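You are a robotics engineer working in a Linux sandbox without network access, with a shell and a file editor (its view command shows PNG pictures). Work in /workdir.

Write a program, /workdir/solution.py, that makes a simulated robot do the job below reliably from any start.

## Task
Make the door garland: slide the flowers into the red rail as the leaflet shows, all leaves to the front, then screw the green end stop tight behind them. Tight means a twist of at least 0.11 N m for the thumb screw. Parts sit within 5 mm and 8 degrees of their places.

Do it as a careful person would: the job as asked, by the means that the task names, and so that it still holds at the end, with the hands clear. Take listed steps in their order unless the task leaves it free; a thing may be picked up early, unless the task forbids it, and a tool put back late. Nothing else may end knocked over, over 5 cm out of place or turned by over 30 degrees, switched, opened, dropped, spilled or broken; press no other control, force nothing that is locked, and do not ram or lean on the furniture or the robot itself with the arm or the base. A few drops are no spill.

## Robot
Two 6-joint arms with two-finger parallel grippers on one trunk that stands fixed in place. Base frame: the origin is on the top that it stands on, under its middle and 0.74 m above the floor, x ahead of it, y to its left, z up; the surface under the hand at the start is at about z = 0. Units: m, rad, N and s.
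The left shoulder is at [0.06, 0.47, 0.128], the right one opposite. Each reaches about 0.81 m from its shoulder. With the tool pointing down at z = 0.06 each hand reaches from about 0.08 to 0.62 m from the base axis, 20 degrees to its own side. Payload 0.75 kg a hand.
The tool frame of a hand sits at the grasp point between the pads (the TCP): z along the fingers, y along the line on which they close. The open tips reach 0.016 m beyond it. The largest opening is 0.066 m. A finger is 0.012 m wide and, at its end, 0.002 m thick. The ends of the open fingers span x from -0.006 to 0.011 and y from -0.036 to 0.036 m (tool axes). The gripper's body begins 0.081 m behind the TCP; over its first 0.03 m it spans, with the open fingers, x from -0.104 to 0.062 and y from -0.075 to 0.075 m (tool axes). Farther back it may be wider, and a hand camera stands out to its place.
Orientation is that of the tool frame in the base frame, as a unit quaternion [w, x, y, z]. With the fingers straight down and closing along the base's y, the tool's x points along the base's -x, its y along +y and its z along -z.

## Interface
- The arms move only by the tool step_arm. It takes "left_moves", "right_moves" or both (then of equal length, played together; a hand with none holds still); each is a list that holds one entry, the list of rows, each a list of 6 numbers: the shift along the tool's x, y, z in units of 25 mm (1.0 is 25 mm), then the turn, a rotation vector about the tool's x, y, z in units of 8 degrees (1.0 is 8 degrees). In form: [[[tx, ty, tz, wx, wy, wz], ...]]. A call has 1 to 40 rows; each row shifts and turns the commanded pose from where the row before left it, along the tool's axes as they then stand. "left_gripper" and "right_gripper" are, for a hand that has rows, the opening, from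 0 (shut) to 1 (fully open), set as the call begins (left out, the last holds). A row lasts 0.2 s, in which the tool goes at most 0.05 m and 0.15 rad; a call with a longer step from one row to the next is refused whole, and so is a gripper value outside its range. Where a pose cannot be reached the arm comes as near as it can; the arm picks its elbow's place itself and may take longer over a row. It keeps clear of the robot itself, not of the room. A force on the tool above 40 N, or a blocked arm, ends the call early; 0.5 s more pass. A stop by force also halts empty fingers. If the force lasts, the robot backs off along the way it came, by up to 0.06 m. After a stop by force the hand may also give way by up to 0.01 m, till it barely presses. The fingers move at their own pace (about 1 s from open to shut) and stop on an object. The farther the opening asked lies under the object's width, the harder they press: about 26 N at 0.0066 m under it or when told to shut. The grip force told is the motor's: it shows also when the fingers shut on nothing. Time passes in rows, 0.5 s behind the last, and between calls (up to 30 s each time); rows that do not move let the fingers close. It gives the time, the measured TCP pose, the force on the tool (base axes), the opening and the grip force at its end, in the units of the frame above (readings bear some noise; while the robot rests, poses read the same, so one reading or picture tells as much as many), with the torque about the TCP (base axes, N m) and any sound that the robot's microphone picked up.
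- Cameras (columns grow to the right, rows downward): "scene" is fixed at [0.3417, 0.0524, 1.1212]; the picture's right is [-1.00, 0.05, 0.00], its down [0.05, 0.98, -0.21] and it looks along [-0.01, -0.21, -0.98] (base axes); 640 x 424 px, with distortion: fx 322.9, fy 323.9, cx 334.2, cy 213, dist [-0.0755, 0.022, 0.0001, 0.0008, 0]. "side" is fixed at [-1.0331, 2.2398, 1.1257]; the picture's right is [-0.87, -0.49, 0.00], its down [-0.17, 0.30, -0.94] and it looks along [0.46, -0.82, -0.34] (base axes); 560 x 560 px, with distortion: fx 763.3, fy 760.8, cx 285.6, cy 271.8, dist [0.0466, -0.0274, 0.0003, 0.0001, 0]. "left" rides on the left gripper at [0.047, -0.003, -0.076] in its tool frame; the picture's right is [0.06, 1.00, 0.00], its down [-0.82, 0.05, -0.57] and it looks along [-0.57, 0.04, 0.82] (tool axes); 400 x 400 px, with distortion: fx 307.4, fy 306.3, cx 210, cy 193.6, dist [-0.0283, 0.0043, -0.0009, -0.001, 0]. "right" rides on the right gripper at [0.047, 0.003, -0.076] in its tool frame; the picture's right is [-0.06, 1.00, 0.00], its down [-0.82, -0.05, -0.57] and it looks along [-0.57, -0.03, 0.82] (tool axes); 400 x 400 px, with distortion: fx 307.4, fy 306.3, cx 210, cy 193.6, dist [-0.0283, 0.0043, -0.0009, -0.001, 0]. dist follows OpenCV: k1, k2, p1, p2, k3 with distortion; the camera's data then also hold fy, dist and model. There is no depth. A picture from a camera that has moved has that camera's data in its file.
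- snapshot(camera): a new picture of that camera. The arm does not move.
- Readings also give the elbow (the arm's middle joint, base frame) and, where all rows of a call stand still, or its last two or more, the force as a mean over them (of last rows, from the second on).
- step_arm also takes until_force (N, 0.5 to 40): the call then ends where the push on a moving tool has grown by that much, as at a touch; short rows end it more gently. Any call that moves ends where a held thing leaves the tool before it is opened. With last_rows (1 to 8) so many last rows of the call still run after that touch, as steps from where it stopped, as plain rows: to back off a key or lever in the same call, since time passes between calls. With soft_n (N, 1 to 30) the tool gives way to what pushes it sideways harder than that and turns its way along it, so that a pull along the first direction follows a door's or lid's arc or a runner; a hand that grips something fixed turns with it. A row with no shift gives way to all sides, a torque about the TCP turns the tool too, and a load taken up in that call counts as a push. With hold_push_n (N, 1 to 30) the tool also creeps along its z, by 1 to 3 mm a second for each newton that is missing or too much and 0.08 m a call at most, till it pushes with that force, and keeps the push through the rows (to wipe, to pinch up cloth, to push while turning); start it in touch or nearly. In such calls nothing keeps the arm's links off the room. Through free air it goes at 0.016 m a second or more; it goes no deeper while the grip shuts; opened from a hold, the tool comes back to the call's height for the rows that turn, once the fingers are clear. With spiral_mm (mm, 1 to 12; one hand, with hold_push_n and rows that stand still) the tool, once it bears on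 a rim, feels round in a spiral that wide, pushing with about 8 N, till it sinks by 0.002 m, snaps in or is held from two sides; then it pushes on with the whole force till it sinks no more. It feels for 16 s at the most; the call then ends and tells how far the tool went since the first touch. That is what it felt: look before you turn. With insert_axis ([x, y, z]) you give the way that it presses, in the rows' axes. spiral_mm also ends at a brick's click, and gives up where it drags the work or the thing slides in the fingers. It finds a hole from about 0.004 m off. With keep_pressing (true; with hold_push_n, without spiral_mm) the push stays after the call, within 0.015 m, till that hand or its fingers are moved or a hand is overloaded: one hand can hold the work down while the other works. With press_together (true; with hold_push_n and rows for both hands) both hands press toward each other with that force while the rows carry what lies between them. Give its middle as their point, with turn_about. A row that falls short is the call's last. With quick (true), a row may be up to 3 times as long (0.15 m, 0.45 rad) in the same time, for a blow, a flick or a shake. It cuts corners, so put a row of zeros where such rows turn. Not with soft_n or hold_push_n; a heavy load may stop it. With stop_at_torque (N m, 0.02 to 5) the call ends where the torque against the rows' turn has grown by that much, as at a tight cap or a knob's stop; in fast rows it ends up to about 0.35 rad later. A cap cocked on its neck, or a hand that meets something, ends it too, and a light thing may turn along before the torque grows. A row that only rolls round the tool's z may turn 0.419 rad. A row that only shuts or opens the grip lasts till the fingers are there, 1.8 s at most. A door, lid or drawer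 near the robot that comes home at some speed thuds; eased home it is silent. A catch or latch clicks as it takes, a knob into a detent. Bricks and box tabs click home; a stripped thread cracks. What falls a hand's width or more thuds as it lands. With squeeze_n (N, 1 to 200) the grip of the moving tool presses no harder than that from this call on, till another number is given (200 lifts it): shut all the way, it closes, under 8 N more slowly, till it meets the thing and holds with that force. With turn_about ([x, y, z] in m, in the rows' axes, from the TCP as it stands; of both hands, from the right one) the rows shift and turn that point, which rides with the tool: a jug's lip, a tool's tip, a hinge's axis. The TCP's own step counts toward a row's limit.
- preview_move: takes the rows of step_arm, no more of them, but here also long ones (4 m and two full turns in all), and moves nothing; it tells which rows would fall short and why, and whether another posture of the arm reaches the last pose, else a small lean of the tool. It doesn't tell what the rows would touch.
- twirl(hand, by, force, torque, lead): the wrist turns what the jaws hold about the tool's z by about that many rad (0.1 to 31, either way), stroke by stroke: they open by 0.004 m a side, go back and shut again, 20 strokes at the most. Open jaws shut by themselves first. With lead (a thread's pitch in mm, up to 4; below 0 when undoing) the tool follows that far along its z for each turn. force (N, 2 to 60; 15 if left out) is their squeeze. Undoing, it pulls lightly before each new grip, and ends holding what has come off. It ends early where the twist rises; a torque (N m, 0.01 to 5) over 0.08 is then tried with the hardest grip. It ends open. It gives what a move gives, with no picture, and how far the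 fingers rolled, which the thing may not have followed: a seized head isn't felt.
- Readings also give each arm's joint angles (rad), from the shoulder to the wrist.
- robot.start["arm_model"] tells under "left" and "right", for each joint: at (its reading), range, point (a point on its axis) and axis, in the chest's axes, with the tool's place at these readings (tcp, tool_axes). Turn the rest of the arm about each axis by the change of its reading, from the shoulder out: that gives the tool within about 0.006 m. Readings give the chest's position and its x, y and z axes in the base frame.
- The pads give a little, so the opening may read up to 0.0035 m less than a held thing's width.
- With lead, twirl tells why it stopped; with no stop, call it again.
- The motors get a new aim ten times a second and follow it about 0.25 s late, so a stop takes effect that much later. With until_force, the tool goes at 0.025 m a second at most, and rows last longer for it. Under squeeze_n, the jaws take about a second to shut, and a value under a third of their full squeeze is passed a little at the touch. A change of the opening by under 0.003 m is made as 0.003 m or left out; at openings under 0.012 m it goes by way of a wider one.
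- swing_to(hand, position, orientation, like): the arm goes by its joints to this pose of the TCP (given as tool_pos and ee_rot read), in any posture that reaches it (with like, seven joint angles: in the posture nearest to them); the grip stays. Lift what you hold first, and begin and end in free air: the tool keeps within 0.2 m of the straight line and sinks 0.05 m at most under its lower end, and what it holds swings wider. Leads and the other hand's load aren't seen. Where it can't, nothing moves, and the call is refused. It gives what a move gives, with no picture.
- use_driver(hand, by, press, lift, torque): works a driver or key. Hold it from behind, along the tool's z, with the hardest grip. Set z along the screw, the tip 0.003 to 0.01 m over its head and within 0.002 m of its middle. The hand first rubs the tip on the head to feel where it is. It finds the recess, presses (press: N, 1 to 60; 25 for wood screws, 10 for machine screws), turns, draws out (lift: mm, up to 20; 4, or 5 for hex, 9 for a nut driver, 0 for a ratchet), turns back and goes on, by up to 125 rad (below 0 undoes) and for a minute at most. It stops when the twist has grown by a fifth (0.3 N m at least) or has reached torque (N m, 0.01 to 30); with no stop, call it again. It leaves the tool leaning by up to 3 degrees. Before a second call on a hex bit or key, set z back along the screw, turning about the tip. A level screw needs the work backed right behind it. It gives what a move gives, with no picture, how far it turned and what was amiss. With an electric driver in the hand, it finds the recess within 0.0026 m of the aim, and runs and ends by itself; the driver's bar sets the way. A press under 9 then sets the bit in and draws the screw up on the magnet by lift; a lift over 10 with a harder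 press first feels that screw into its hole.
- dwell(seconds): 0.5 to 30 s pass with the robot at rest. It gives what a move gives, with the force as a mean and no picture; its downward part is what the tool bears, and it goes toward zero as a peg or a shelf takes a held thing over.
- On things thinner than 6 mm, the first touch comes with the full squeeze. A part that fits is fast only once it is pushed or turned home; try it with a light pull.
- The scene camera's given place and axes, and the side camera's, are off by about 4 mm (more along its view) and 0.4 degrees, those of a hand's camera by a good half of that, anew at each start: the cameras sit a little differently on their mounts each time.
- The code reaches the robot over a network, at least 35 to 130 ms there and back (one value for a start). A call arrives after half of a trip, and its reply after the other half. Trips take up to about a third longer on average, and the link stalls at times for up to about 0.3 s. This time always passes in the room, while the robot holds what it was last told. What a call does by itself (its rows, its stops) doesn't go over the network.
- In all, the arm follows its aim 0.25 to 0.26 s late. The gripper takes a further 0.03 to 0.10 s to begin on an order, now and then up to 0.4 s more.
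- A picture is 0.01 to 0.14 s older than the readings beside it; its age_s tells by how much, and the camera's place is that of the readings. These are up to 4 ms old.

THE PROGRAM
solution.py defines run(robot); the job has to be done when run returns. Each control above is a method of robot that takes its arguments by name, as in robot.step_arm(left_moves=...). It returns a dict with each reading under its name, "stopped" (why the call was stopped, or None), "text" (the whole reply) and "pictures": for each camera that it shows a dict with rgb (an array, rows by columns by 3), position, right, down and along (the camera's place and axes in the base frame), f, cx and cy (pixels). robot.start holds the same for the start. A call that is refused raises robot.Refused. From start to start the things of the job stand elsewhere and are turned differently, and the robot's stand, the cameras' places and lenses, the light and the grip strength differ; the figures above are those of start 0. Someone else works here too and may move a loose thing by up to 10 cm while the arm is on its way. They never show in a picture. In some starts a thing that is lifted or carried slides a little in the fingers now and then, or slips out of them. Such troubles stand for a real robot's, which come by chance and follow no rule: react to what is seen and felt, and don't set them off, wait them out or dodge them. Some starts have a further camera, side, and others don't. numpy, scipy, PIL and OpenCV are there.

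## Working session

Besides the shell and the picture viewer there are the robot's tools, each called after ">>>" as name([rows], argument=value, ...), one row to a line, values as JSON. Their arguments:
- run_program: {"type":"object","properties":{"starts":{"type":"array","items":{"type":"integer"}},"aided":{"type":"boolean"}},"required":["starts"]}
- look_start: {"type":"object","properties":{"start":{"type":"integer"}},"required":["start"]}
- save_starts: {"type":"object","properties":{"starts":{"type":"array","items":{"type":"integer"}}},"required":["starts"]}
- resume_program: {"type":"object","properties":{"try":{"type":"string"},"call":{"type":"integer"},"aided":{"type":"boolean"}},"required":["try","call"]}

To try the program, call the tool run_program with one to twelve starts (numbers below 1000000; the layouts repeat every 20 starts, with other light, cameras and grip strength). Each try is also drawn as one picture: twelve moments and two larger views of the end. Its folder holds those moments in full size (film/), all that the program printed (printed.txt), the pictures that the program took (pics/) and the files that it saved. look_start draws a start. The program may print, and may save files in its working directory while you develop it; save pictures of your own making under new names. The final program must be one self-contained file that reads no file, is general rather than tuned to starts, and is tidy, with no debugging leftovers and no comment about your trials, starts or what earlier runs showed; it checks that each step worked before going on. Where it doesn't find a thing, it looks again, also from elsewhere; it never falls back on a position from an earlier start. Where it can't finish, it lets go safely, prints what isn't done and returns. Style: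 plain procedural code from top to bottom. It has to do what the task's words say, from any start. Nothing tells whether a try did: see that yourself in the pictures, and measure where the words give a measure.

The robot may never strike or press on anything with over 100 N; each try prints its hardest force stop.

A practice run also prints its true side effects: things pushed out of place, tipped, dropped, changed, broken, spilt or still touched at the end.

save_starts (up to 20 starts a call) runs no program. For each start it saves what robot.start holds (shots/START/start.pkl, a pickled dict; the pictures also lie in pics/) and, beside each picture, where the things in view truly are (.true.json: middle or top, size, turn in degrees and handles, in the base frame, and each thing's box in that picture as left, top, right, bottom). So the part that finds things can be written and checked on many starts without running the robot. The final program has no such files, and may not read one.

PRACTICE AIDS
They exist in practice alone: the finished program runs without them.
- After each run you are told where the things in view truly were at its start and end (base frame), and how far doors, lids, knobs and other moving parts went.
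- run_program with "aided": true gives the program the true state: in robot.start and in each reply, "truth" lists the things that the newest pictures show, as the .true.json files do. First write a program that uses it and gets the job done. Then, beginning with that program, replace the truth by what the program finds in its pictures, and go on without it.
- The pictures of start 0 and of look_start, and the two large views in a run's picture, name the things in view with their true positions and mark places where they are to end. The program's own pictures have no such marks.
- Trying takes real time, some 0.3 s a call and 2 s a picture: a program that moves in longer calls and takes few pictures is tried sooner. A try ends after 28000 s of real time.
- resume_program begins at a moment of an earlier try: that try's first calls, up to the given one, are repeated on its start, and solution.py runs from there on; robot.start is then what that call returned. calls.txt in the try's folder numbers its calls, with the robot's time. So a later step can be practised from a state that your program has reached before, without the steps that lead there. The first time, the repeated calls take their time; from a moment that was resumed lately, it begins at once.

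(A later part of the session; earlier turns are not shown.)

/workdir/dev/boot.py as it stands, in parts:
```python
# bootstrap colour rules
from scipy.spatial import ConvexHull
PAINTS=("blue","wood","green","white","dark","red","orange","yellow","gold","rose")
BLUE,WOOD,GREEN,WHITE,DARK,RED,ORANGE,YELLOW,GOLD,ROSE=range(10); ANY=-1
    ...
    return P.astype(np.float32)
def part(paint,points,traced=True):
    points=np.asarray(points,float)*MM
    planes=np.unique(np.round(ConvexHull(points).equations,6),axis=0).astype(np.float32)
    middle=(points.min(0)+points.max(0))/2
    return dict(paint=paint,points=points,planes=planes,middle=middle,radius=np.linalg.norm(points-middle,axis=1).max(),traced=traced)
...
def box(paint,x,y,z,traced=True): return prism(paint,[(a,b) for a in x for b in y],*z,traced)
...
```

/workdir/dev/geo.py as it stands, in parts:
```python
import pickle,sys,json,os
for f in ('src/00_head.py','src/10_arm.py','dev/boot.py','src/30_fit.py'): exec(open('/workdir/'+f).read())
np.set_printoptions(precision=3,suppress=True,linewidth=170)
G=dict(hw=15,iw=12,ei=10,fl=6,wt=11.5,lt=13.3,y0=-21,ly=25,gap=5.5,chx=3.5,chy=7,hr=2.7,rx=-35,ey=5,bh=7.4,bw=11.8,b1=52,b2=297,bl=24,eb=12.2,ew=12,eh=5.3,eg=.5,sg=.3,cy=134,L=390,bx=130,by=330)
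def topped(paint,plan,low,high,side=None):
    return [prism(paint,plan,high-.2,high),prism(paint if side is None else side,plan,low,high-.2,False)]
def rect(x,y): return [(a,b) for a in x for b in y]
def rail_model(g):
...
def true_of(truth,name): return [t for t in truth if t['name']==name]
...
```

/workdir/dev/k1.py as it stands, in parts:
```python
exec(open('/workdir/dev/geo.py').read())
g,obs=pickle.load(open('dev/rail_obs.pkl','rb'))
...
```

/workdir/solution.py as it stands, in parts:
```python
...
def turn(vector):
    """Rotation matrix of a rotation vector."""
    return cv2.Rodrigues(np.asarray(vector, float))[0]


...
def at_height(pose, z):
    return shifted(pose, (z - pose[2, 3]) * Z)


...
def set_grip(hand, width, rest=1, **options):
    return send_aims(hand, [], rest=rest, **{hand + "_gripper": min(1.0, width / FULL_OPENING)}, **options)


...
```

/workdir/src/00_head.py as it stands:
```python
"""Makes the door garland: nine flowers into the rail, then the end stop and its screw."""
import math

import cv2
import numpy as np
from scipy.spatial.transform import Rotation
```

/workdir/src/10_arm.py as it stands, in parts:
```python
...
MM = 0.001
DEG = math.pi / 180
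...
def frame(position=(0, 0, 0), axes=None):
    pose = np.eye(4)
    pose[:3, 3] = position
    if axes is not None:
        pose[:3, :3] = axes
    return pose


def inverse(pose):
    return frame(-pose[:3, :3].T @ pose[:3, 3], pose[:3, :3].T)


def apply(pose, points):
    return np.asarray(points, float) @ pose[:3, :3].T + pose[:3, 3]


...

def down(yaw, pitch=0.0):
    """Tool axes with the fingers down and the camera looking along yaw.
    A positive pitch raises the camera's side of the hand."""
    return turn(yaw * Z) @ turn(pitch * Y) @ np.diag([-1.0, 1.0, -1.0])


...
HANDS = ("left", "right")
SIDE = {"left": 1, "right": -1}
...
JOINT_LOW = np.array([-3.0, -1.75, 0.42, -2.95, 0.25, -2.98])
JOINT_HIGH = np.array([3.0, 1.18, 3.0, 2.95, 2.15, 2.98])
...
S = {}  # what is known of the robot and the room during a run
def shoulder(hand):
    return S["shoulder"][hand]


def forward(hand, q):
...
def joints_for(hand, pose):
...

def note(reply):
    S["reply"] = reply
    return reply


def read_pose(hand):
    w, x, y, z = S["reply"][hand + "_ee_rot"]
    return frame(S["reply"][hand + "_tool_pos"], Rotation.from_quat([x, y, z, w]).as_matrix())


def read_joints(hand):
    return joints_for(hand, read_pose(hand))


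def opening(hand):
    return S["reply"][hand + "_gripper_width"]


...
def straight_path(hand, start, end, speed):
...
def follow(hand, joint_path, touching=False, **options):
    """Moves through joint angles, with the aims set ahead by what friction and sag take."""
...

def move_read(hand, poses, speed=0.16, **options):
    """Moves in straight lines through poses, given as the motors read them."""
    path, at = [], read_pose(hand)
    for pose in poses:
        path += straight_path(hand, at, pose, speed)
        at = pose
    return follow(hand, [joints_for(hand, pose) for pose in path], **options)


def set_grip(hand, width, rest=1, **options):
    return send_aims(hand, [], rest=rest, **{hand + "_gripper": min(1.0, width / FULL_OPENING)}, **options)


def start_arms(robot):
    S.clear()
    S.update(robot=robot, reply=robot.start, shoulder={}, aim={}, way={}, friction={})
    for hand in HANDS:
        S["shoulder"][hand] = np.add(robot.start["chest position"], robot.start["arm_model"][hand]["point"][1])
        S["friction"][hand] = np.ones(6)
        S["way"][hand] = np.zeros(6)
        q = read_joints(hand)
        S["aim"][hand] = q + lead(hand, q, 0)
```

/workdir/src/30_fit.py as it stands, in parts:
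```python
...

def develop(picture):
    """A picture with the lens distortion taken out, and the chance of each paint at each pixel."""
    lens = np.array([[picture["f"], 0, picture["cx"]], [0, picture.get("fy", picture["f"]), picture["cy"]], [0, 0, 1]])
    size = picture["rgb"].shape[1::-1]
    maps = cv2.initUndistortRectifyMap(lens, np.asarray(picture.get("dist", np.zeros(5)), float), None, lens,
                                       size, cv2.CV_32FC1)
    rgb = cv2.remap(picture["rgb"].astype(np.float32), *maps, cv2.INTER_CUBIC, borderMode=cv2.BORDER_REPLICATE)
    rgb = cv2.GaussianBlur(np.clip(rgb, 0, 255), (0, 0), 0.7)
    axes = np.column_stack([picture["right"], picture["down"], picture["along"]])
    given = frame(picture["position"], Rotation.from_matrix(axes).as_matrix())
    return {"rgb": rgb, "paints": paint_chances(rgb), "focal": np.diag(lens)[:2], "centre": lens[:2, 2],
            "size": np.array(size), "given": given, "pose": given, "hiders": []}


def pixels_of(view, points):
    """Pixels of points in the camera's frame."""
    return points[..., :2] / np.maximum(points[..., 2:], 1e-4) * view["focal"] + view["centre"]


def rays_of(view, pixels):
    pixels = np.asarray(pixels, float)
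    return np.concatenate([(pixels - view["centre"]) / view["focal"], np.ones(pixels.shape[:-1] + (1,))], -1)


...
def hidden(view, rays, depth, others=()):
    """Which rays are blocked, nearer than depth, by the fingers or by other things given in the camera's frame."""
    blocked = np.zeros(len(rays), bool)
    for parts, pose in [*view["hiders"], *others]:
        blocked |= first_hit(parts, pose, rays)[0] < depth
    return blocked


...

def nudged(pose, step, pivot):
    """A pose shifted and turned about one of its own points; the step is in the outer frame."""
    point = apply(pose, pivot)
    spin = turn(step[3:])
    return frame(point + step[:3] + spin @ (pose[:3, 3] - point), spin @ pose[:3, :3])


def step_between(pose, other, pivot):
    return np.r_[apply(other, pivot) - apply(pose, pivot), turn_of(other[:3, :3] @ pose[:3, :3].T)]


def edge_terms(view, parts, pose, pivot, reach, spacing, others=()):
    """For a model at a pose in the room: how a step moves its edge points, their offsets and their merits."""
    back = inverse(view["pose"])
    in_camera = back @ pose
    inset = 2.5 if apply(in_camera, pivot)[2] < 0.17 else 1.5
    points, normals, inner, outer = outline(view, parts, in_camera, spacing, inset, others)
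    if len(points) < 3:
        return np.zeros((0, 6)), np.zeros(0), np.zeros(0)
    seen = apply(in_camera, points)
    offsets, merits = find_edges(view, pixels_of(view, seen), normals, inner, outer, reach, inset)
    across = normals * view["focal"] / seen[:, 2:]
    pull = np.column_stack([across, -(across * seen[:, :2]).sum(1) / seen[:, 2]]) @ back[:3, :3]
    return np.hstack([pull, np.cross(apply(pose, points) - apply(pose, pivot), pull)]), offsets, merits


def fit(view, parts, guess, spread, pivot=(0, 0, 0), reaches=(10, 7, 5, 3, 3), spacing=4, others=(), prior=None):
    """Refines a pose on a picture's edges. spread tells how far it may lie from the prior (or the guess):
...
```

```bash
cd /workdir
python - <<'EOF'
s=open('src/10_arm.py').read()
# move pose helpers to the frames section
f=open('src/30_fit.py').read()
a=f.index('def nudged'); b=f.index('def edge_terms')
helpers=f[a:b]; f=f[:a]+f[b:]
open('src/30_fit.py','w').write(f)
s=s.replace('def down(yaw',helpers+'def down(yaw')
s=s.replace('''def note(reply):''','''def give(hand, q, errors):
    """How far the joints truly stand from their readings: a fixed part and one that grows with the arm's reach."""
    forearm = math.sin(q[1] + q[2])
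    return errors[:6] + [0, errors[18] * (math.sin(q[1] + 0.2) + forearm - 1.2), errors[19] * (forearm - 0.9), 0, 0, 0]


def tool_at(hand, q, errors):
    return nudged(np.eye(4), errors[6:12], shoulder(hand)) @ forward(hand, q + give(hand, q, errors))


def readings_for(hand, pose):
    """The joint readings at which the tool truly has this pose."""
    errors = S["errors"][hand]
    q = joints_for(hand, inverse(nudged(np.eye(4), errors[6:12], shoulder(hand))) @ pose)
    return q - give(hand, q, errors)


def note(reply):''')
s=s.replace('''def opening(hand):''','''def tool(hand):
    return tool_at(hand, read_joints(hand), S["errors"][hand])


def opening(hand):''')
a=s.index('def move_read'); b=s.index('def set_grip')
s=s[:a]+'''def move(hand, poses, speed=0.16, **options):
    """Moves the tool in straight lines through poses."""
    path, at = [], tool(hand)
    for pose in poses:
        path += straight_path(hand, at, pose, speed)
        at = pose
    return follow(hand, [readings_for(hand, pose) for pose in path], **options)


'''+s[b:]
s=s.replace('''way={}, friction={})''','''way={}, friction={}, errors={})''').replace('''        S["friction"][hand] = np.ones(6)
''','''        S["friction"][hand] = np.ones(6)
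        S["errors"][hand] = np.zeros(20)
''')
open('src/10_arm.py','w').write(s)
EOF
cat > src/40_look.py <<'EOF'
# ---------------------------------------------------------------- looking, and learning the arms' errors

# Expected size of each arm's errors: joints, base shift and turn, camera shift and turn, give under its own weight.
ERROR_SPREAD = np.array([.015, .012, .012, .03, .035, .04, .008, .008, .002, .003, .005, .008,
                         .0025, .0025, .0025, .005, .005, .005, .003, .003])


def mount_of(hand, errors):
    return nudged(S["mount"][hand], errors[12:18], np.zeros(3))


def camera_at(hand, q, errors):
    """The hand's camera in the room, or (without joint readings) in the tool's frame."""
    return mount_of(hand, errors) if q is None else tool_at(hand, q, errors) @ mount_of(hand, errors)


def camera_slopes(hand, q):
    errors = S["errors"][hand]
    here = camera_at(hand, q, errors)
    return np.column_stack([step_between(here, camera_at(hand, q, errors + 1e-5 * way), np.zeros(3))
                            for way in np.eye(20)]) / 1e-5


def learn_errors(hand):
    """Weighs all sightings of the board and of the fingers against each other."""
    sightings = S["sightings"][hand]
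    for _ in range(3):
        errors = S["errors"][hand]
        firmness, pull = np.diag(ERROR_SPREAD ** -2.0), -errors * ERROR_SPREAD ** -2.0
        for number, (q, camera, told, slopes) in enumerate(sightings):
            miss = step_between(camera_at(hand, q, errors), camera, np.zeros(3))
            weight = 1.0 if len(sightings) < 5 else 1 / (1 + miss @ told @ miss / 20)
            firmness += weight * slopes.T @ told @ slopes
            pull += weight * slopes.T @ told @ miss
        S["errors"][hand] = errors + np.linalg.solve(firmness, pull)
    S["doubt"][hand] = np.linalg.inv(firmness)


def sight(hand, view, q, parts, place, others=()):
    """Fits a model whose place is known to a picture and keeps what that tells of the camera's pose."""
    view["pose"] = camera_at(hand, q, S["errors"][hand])
    slopes = camera_slopes(hand, q)
    floor = np.diag([0.0002] * 3 + [0.001] * 3) ** 2
    doubt = slopes @ S["doubt"][hand] @ slopes.T + 4 * floor
    eye = apply(inverse(place), view["pose"][:3, 3])
    blur = 310 * math.sqrt(np.trace(doubt[3:, 3:]) + np.trace(doubt[:3, :3]) / 0.1 ** 2)
    reaches = [reach for reach in (32, 24, 17, 12, 8) if reach < 2 * blur] + [5, 3, 3]
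    pose, found, told = fit(view, parts, place, np.linalg.inv(doubt), eye, reaches, 5, others)
    if found > 0.5:
        told = told @ np.linalg.inv(np.eye(6) + floor @ told)
        S["sightings"][hand].append((q, place @ inverse(pose) @ view["pose"], told, slopes))
        learn_errors(hand)
    return found


def look(hand, fingers=False):
    """Takes a picture with a hand's camera and places it in the room."""
    view = develop(S["robot"].snapshot(camera=hand)["pictures"][hand])
    q = joints_for(hand, view["given"] @ inverse(S["mount"][hand]))
    if fingers:
        sight(hand, view, None, finger_parts(opening(hand)), np.eye(4))
    view["hiders"] = [(finger_parts(opening(hand), margin=2), inverse(mount_of(hand, S["errors"][hand])))]
    view["found"] = sight(hand, view, q, BOARD_PARTS + RAIL_PARTS, S["board"])
    view["pose"] = camera_at(hand, q, S["errors"][hand])
    view["tool"] = tool_at(hand, q, S["errors"][hand])
    return view


def start_cameras():
    S.update(mount={}, sightings={}, doubt={})
    for hand in HANDS:
        S["mount"][hand] = inverse(read_pose(hand)) @ given_pose(S["robot"].start["pictures"][hand])
        S["sightings"][hand] = []
        S["doubt"][hand] = np.diag(ERROR_SPREAD ** 2)


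EOF
python - <<'EOF'
f=open('/workdir/src/30_fit.py').read()
f=f.replace('''def develop(picture):''','''def given_pose(picture):
    axes = np.column_stack([picture["right"], picture["down"], picture["along"]])
    return frame(picture["position"], Rotation.from_matrix(axes).as_matrix())


def develop(picture):''').replace('''    axes = np.column_stack([picture["right"], picture["down"], picture["along"]])
    given = frame(picture["position"], Rotation.from_matrix(axes).as_matrix())
''','''    given = given_pose(picture)
''')
open('/workdir/src/30_fit.py','w').write(f)
s=open('/workdir/src/00_head.py').read()
open('/workdir/src/00_head.py','w').write(s.replace('from scipy.spatial.transform','from scipy.spatial import ConvexHull\nfrom scipy.spatial.transform'))
EOF
cat > src/25_models.py <<'EOF'
# ---------------------------------------------------------------- shapes, in millimetres, made of convex parts

def part(paint, points, traced=True):
    points = np.asarray(points, float) * MM
    middle = (points.min(0) + points.max(0)) / 2
    return {"paint": paint, "points": points, "traced": traced, "middle": middle,
            "planes": np.unique(np.round(ConvexHull(points).equations, 6), axis=0).astype(np.float32),
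            "radius": np.linalg.norm(points - middle, axis=1).max()}


def prism(paint, plan, low, high, traced=True):
    return part(paint, [(x, y, z) for z in (low, high) for x, y in plan], traced)


def oblong(xs, ys):
    return [(x, y) for x in xs for y in ys]


def topped(paint, plan, low, high, side=ANY):
    """A prism of which only the top face has a dependable colour."""
    return [prism(paint, plan, high - 0.2, high), prism(side, plan, low, high - 0.2, traced=False)]


def turned(paint, profile, sides=16, at=(0, 0), traced=True):
    ring = np.arange(sides) * 2 * math.pi / sides
    return part(paint, [(at[0] + r * math.cos(a), at[1] + r * math.sin(a), z) for r, z in profile for a in ring], traced)


def rail_parts():
    """The origin lies on the board under the screw hole; y runs to the closed end."""
    parts = topped(RED, oblong((-15, 15), (-21, 369.5)), 0, 6, RED) + topped(RED, oblong((-10, 10), (364, 369.5)), 6, 13, RED)
    parts.append(turned(DARK, [(2.75, 5.9), (2.75, 6.05)]))
    for s in (-1, 1):
        parts += topped(RED, oblong((12 * s, 15 * s), (-21, 25.2)), 6, 11.1, RED)
        parts += topped(GOLD, [(15.1 * s, 25.2), (9 * s, 25.2), (5.5 * s, 32.2), (5.5 * s, 364), (15.1 * s, 364)], 11, 13.1)
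        parts.append(prism(ANY, oblong((10.5 * s, 15 * s), (25.2, 369.5)), 6, 11, traced=False))
    return parts


def board_parts():
    """The board and the blocks that hold the rail, in the rail's frame."""
    parts = topped(BLUE, oblong((-94.8, 165.2), (-196, 464)), -12, 0)
    for ys in ((-32.9, -21.8), (370.2, 381.3)):
        parts += topped(WOOD, oblong((-12, 12), ys), 0, 5.1)
    for s in (-1, 1):
        for ys in ((52.4, 76.3), (297.4, 321.3)):
            parts += topped(WOOD, oblong((15.7 * s, 27.1 * s), ys), 0, 7.1)
    return parts


def finger_parts(width, margin=0):
    parts = []
    for s in (-1, 1):
        inner = width / MM / 2 - margin
        tip = [(x, s * y, 19.4 + margin) for x in (-1.6 - margin, 8.4 + margin) for y in (inner, inner + 1.5 + 2 * margin)]
        root = [(-11.6 - margin, s * inner, -40), (26.5 + margin, s * inner, -40),
                (-23.4 - margin, s * (inner + 25.4 + 2 * margin), -40), (20.8 + margin, s * (inner + 25.4 + 2 * margin), -40)]
        parts.append(part(DARK, tip + root))
    return parts


RAIL_PARTS, BOARD_PARTS = rail_parts(), board_parts()


EOF
python - <<'EOF'
s=open('/workdir/dev/boot.py').read()
open('/workdir/src/20_paint.py','w').write(s[s.index('PAINTS'):s.index('def part(')]+'\n\n')
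s=open('/workdir/dev/geo.py').read()
s=s.replace("for f in ('src/00_head.py','src/10_arm.py','dev/boot.py','src/30_fit.py'): exec(open('/workdir/'+f).read())","import glob\nfor f in sorted(glob.glob('/workdir/src/*.py')): exec(compile(open(f).read(),f,'exec'))\ndef box(paint,x,y,z,traced=True): return prism(paint,oblong(x,y),*z,traced)")
s=s.replace("""def topped(paint,plan,low,high,side=None):
    return [prism(paint,plan,high-.2,high),prism(paint if side is None else side,plan,low,high-.2,False)]
""","")
open('/workdir/dev/geo.py','w').write(s)
EOF
cat > dev/fake.py <<'EOF'
class Fake:
    def __init__(s,start): s.start=start
    def snapshot(s,camera): return {'pictures':{camera:s.pic}}
EOF
cat > dev/k2.py <<'EOF'
exec(open('/workdir/dev/geo.py').read()); exec(open('/workdir/dev/fake.py').read())
import time
for st in (8,17):
    R=Fake(pickle.load(open(f'shots/{st}/start.pkl','rb'))); start_arms(R); start_cameras()
    L=[e for e in pickle.load(open(f'runs/004_start{st}/log.pkl','rb')) if e.get('snap') in HANDS]
    b=true_of(L[0]['truth'],'door garland board')[0]['centre']; S['board']=frame([b[0]-.0352,b[1]-.134,.012])
    for h in HANDS:
        E=[];t=time.time();fs=[]
        for e in [e for e in L if e['snap']==h][::2]:
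            R.pic=e['pic']; note(e['r']); v=look(h); E.append(S['errors'][h].copy()); fs.append(v['found'])
        q=readings_for(h,frame([.32,-.16*-SIDE[h],.04],down(1.57*-SIDE[h])))
        print(st,h,'t',round((time.time()-t)/16,2),np.round(fs,2)); print('  drift mm',np.round([np.linalg.norm(tool_at(h,q,x)[:3,3]-tool_at(h,q,E[-1])[:3,3])*1000 for x in E],1)); print(np.round(E[-1]*1000,1))
EOF
python dev/k2.py
```

```text
8 left t 0.05 [0.9  0.93 0.88 0.97 0.95 0.96 0.92 0.93 0.94 0.96 0.94 0.98 0.97 0.98 0.9  0.95]
  drift mm [1.2 1.9 1.3 0.8 0.4 0.2 0.3 0.2 0.3 0.2 0.1 0.1 0.1 0.1 0.1 0. ]
[  9.4   2.2   1.7 -40.   -9.  -29.9  -1.1   2.    0.3  -0.5  -6.    2.8   1.1   1.8   0.1   0.9  -6.3  -0.7  -0.   -0.2]
8 right t 0.05 [0.92 0.93 0.85 0.99 0.98 0.89 0.91 0.89 0.96 0.88 0.95 0.86 0.8  0.83 1.   0.96]
  drift mm [4.7 3.2 2.2 1.4 1.4 1.4 0.7 0.6 0.4 0.3 0.2 0.2 0.2 0.2 0.3 0. ]
[  2.9   5.4   9.8  -5.7  18.1  -8.5   6.2  -1.    0.9  -2.  -10.6   0.8  -1.8   1.6  -2.8  -0.2  -3.8  -0.5  -0.8  -0.2]
17 left t 0.05 [0.9  0.95 0.91 0.96 0.97 0.96 0.91 0.94 0.93 0.92 0.96 0.95 0.97 0.97 0.76 0.95]
  drift mm [7.6 3.9 3.9 2.7 1.5 1.2 1.  0.5 0.5 0.5 0.4 0.2 0.1 0.1 0.1 0. ]
[ -3.1  -2.8  -9.6  10.9  72.8 -23.8  11.3   0.5  -0.9   0.3   2.4  -0.9   2.4   2.1  -4.5  -1.6   0.3  -0.5  -1.6   0.4]
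17 right t 0.05 [0.89 0.93 0.87 0.99 0.97 0.92 0.92 0.93 0.96 0.92 0.96 0.85 0.84 0.89 1.   0.97]
  drift mm [4.3 0.6 1.1 0.9 0.7 0.7 0.2 0.2 0.2 0.1 0.1 0.1 0.2 0.2 0.2 0. ]
[-8.1 -2.5  7.9 21.8 31.4 20.8  8.1 -0.3  1.   1.1 -2.2 -2.3 -0.3 -1.1 -1.7  1.7  0.2  0.5 -0.4 -0.5]
```

```bash
cd /workdir && cat > dev/cov.py <<'EOF'
exec(open('/workdir/dev/geo.py').read()); exec(open('/workdir/dev/fake.py').read())
R=Fake(pickle.load(open(f'shots/0/start.pkl','rb'))); start_arms(R); start_cameras()
TENT=[part(WHITE,[(x,y,z) for y in(-210,210) for x,z in((-97,0),(97,0),(0,265))])]
gx,gy=np.meshgrid(np.arange(.10,.63,.02),np.arange(-.5,.40,.02),indexing='ij'); P=np.column_stack([gx.ravel(),gy.ravel(),np.full(gx.size,.02)])
lf=frame([.6,-.03,0])
def cover(h,T):
    v=dict(pose=T@S['mount'][h],focal=np.array([307,307]),centre=np.array([205,197]),size=np.array([400,400]))
    v['hiders']=[(finger_parts(.066,2),inverse(S['mount'][h])),(TENT,inverse(v['pose'])@lf)]
    ok=np.ones(len(P),bool)
    for d in([0,0,0],[.025,0,0],[-.025,0,0],[0,.025,0],[0,-.025,0]):
        c=apply(inverse(v['pose']),P+d); px=pixels_of(v,c)
        ok&=((px>0)&(px<400)).all(1)&(c[:,2]>0)&(np.linalg.norm(c,axis=1)<.5)&~hidden(v,rays_of(v,px),c[:,2])
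    return ok
def ok_pose(h,T):
    q=joints_for(h,T); return (q>JOINT_LOW+.1).all() and (q<JOINT_HIGH-.1).all() and np.linalg.norm(forward(h,q)-T)<1e-6
SUR={'right':[(.17,-.30,.28,20,25),(.34,-.38,.28,-20,20),(.44,-.38,.29,150,30),(.40,-.20,.29,170,35),(.38,-.05,.29,180,35),(.22,-.10,.28,40,25),(.27,-.20,.22,100,10)],
     'left':[(.17,.25,.28,-20,25),(.43,.29,.29,-160,30),(.38,.12,.29,-175,35),(.22,.06,.28,-40,25),(.30,.20,.22,-100,10)]}
C=0
for h in SUR:
    for x,y,z,yaw,p in SUR[h]:
        T=frame([x,y,z],down(yaw*DEG,p*DEG)); print(h,x,y,ok_pose(h,T),np.round(joints_for(h,T),2)); C=C+cover(h,T)
C=C.reshape(gx.shape)
for i in range(len(C))[::-1]: print(f'{gx[i,0]:.2f}',''.join(str(min(c,9)) if c else '.' for c in C[i,::-1]))
EOF
python dev/cov.py
```

```text
right 0.17 -0.3 False [ 0.81 -0.27  1.75  0.21  2.05  0.52]
right 0.34 -0.38 True [ 0.19 -0.02  1.46  0.19  2.    0.59]
right 0.44 -0.38 True [ 0.45 -0.11  1.58 -0.43  1.38 -2.15]
right 0.4 -0.2 True [ 0.91  0.03  1.44 -0.54  1.38 -2.03]
right 0.38 -0.05 True [ 1.12  0.42  0.89 -0.54  1.54 -2.09]
right 0.22 -0.1 False [1.08 0.51 0.73 0.22 2.31 0.5 ]
right 0.27 -0.2 True [ 0.98  0.02  1.58 -0.12  1.67 -0.77]
left 0.17 0.25 True [-0.92 -0.15  1.63 -0.26  2.02 -0.64]
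left 0.43 0.29 True [-0.66 -0.03  1.48  0.44  1.4   2.12]
left 0.38 0.12 True [-1.05  0.2   1.22  0.55  1.45  2.01]
left 0.22 0.06 False [-1.12  0.8   0.2  -0.3   2.52 -0.64]
left 0.3 0.2 True [-0.91  0.08  1.51  0.13  1.67  0.84]
0.62 ......111........................111222211111
0.60 ....11111........................111222222111
0.58 .11111111........................111222222211
0.56 111111122........................112333222222
0.54 112222222........................111333332222
0.52 111222221........................111333332222
0.50 1112222221......................1112333322222
0.48 112333312112211134433333112111221132344322222
0.46 112322223311111234333333311111122322333322221
0.44 .12222223342212233333333332122233222333222211
0.42 .11222223343233333333333543333333222333222111
0.40 ..1222223333433445434445664344433222333222111
0.38 ..1222223354454546654456664445533222333221111
0.36 ..122222345555566776555666544664333333322111.
0.34 ..12222335556676776655677764566543333332211..
0.32 ..12222335556677766655668885566644333322211..
0.30 ..1222243444667876666666688554554543332221...
0.28 ..122234444456787776766666864444554333221111.
0.26 ..122234554466677777776666555445444433221111.
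0.24 ..1223345545666657777766555444554433232211111
0.22 ..1223345544555555577776555444454433221211111
0.20 ..1222344443344555556555555335443442221..1111
0.18 ..22222443344444555545444322235432232221...12
0.16 .2222323333222222232223223222223112232221.111
0.14 2221111111.1122222112212221111221111112221111
0.12 2111111111..12222211.11221111...1111111211111
0.10 1111111111...122221...122111...11111111111111
```

```bash
cd /workdir && python - <<'EOF'
s=open('dev/cov.py').read()
a=s.index("SUR="); b=s.index("C=0")
s=s[:a]+"""SUR={'right':[(.20,-.28,.26,20,15),(.33,-.40,.26,-10,15),(.45,-.38,.29,150,30),(.42,-.22,.29,170,35),(.40,-.07,.29,180,35),(.17,-.05,.27,180,25),(.16,-.17,.24,90,5),(.29,-.17,.20,100,10)],
     'left':[(.20,.27,.26,-20,15),(.45,.29,.29,-160,30),(.41,.12,.29,-175,35),(.17,.10,.27,-180,25),(.30,.20,.20,-100,10)]}
"""+s[b:]
s=s.replace("print(h,x,y,ok_pose(h,T),np.round(joints_for(h,T),2));","ok_pose(h,T) or print(h,x,y,np.round(joints_for(h,T),2));").replace("for i in range(len(C))[::-1]","for i in range(len(C))[::-2]")
open('dev/cov.py','w').write(s)
EOF
python dev/cov.py
```

```text
0.62 ....11111........................112222221111
0.58 111122221........................113333322221
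0.54 111222221........................111333333222
0.50 11233322321....................13233323332222
0.46 .12222222232222221.11112223222223322322222221
0.42 ..2222223334422222211222344333333322222222111
0.38 ..122222344444333233222344444433333222222111.
0.34 ..122222345555543444433456664434433332222111.
0.30 ..1222234455566677765654446755344443222211111
0.26 ..1223345566777877888776555666433332212211211
0.22 1122233433435566677766666654445233332212111..
0.18 122223231.133333345444333232233211133322111..
0.14 1..1111111144333333233333322211111111..11....
0.10 ..........23433323332233211221...............
```

```bash
cd /workdir && cat > src/45_room.py <<'EOF'
# ---------------------------------------------------------------- keeping clear

def wire(parts, spacing):
    """Points along the edges of some parts."""
    points = []
    for corners in (piece["points"] for piece in parts):
        faces = ConvexHull(corners).simplices
        for a, b in np.unique(np.sort(np.vstack([faces[:, :2], faces[:, 1:], faces[:, ::2]])), axis=0):
            points.append(np.linspace(corners[a], corners[b], 2 + int(np.linalg.norm(corners[b] - corners[a]) / spacing)))
    points = np.vstack(points)
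    return points[np.unique(np.round(points / (0.5 * spacing)), axis=0, return_index=True)[1]]


def solid(parts, spacing):
    return {"parts": parts, "wire": wire(parts, spacing)}


def distance_to(parts, points):
    """How near some points come to a model (negative inside it), up to 0.03 m."""
    least = 0.03
    for piece in parts:
        near = points[((points - piece["middle"]) ** 2).sum(1) < (piece["radius"] + 0.03) ** 2]
        if len(near):
            least = min(least, (near @ piece["planes"][:, :3].T + piece["planes"][:, 3]).max(1).min())
    return least


def gap_between(a, pose_a, b, pose_b):
    a_in_b = inverse(pose_b) @ pose_a
    return min(distance_to(b["parts"], apply(a_in_b, a["wire"])), distance_to(a["parts"], apply(inverse(a_in_b), b["wire"])))


TENT = solid([part(WHITE, [(x, y, z) for y in (-210, 210) for x, z in ((-97, 0), (97, 0), (0, 265))])], 0.015)
BODY = solid([prism(DARK, oblong((-104, 64), (-75, 75)), -135, -81), prism(DARK, oblong((25, 66), (-25, 25)), -90, -70),
              prism(DARK, oblong((-45, 45), (-45, 45)), -240, -135)], 0.02)


EOF
cat > dev/t_data.py <<'EOF'
import pickle
SUR={'right':[(.20,-.28,.26,20,15),(.33,-.40,.26,-10,15),(.45,-.38,.29,150,30),(.42,-.22,.29,170,35),(.40,-.07,.29,180,35),(.17,-.05,.27,180,25),(.16,-.17,.24,90,5),(.29,-.17,.20,100,10)],
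     'left':[(.20,.27,.26,-20,15),(.45,.29,.29,-160,30),(.41,.12,.29,-175,35),(.17,.10,.27,-180,25),(.30,.20,.20,-100,10)]}
def run(robot):
    start_arms(robot); start_cameras(); log=[]
    TR={}
    def upd(T):
        for t in T or []: TR[t['name']+str(t.get('index',''))]=t
    T0=robot.start['truth']; b=[t for t in T0 if 'board' in t['name']][0]['centre']; S['board']=frame([b[0]-.0352,b[1]-.134,.012])
    lf=[t for t in T0 if 'leaflet' in t['name']][0]; LF=frame([*lf['centre'][:2],0],turn((lf['yaw']+90)*DEG*Z))
    real=robot.snapshot; last={}
    class R2: pass
    r2=R2(); r2.step_arm=robot.step_arm; r2.start=robot.start
    def snapw(camera):
        s=real(camera=camera); last['s']=s; return s
    r2.snapshot=snapw; S['robot']=r2
    seen=[]
    def snap(h,tag):
        v=look(h); s=last['s']; log.append(dict(snap=h,tag=tag,pic=s['pictures'][h],r=S['reply'],truth=s.get('truth'),found=v['found']))
        for t in s.get('truth') or []:
            if not any(t['name']==u['name'] and np.linalg.norm(np.subtract(t['centre'],u['centre']))<.01 for u in seen): seen.append(t)
    def ok(h,T):
        q=readings_for(h,T); return (q>JOINT_LOW+.05).all() and (q<JOINT_HIGH-.05).all() and gap_between(BODY,T,TENT,LF)>.02
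    def path_ok(h,P):
        at=tool(h)
        for T in P:
            if not all(ok(h,t) for t in straight_path(h,at,T,.16)): return False
            at=T
        return True
    def go(h,P,**kw):
        st=move(h,P,**kw); e=step_between(P[-1],tool(h),np.zeros(3))
        log.append(dict(h=h,err=e,st=st,fr=S['friction'][h].copy(),r=S['reply']))
        if st or 'out of reach' in S['reply']['text']: print(h,st,P[-1][:3,3])
    PARK={'left':frame([.2,.36,.26],down(-.5,.2)),'right':frame([.2,-.36,.26],down(.5,.2))}
    go('left',[PARK['left']],speed=.22)
    for h in ('right','left'):
        for x,y,z,yaw,p in SUR[h]:
            go(h,[frame([x,y,z],down(yaw*DEG,p*DEG))],speed=.22); snap(h,'survey')
        go(h,[frame([b[0]-.08,.12*SIDE[h]-.03,.16],down(-SIDE[h]*110*DEG,30*DEG))],speed=.22)
        for w in (.04,.026,0,.066):
            set_grip(h,w,rest=4); snap(h,'fingers')
        rng=np.random.default_rng(int(abs(sum(robot.start['left_contact_force']))*1000))
        mine=[t for t in seen if ('slider' in t['name'] or 'stop' in t['name'] or 'screw' in t['name']) and (t['centre'][1]>.03)==(h=='left')]
        mine.sort(key=lambda t:rng.random()-(t['tilt']>10)-('slider' not in t['name']))
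        for t in mine[:6 if h=='right' else 3]:
            p=np.array(t['centre'])
            if t['size'][1]>.07 and t['tilt']<30: a=(t['yaw']-90)*DEG; p=p-.03*np.array([math.cos(a),math.sin(a),0])
            n=0
            for k in range(30):
                R=down(rng.uniform(-3.14,3.14),rng.choice([0,0,-20,25])*DEG); T=frame(p-R[:,2]*rng.choice([.055,.08]),R)
                P=[T] if n else [at_height(tool(h),max(.13,tool(h)[2,3])),at_height(T,.13),T]
                if n: P=[at_height(tool(h),.10),at_height(T,.10),T]
                if path_ok(h,P):
                    go(h,P,speed=.2); snap(h,t['name']); n+=1
                    if n==2: break
        if h=='right':
            for yaw,z in ((90,.07),(-90,.07),(0,.06)):
                T=frame(apply(S['board'],[0,0,z]),down(yaw*DEG)); P=[at_height(tool(h),max(.13,tool(h)[2,3])),at_height(T,.13),T]
                if path_ok(h,P): go(h,P); snap(h,'bay')
        go(h,[at_height(tool(h),.15),PARK[h]],speed=.22)
    pickle.dump((robot.start,log,S['errors']),open('log.pkl','wb'))
    print(np.round([e['found'] for e in log if 'found' in e],1).min())
EOF
cat src/*.py dev/t_data.py > solution.py && python -c "import solution"
```

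```text
(no output)
```

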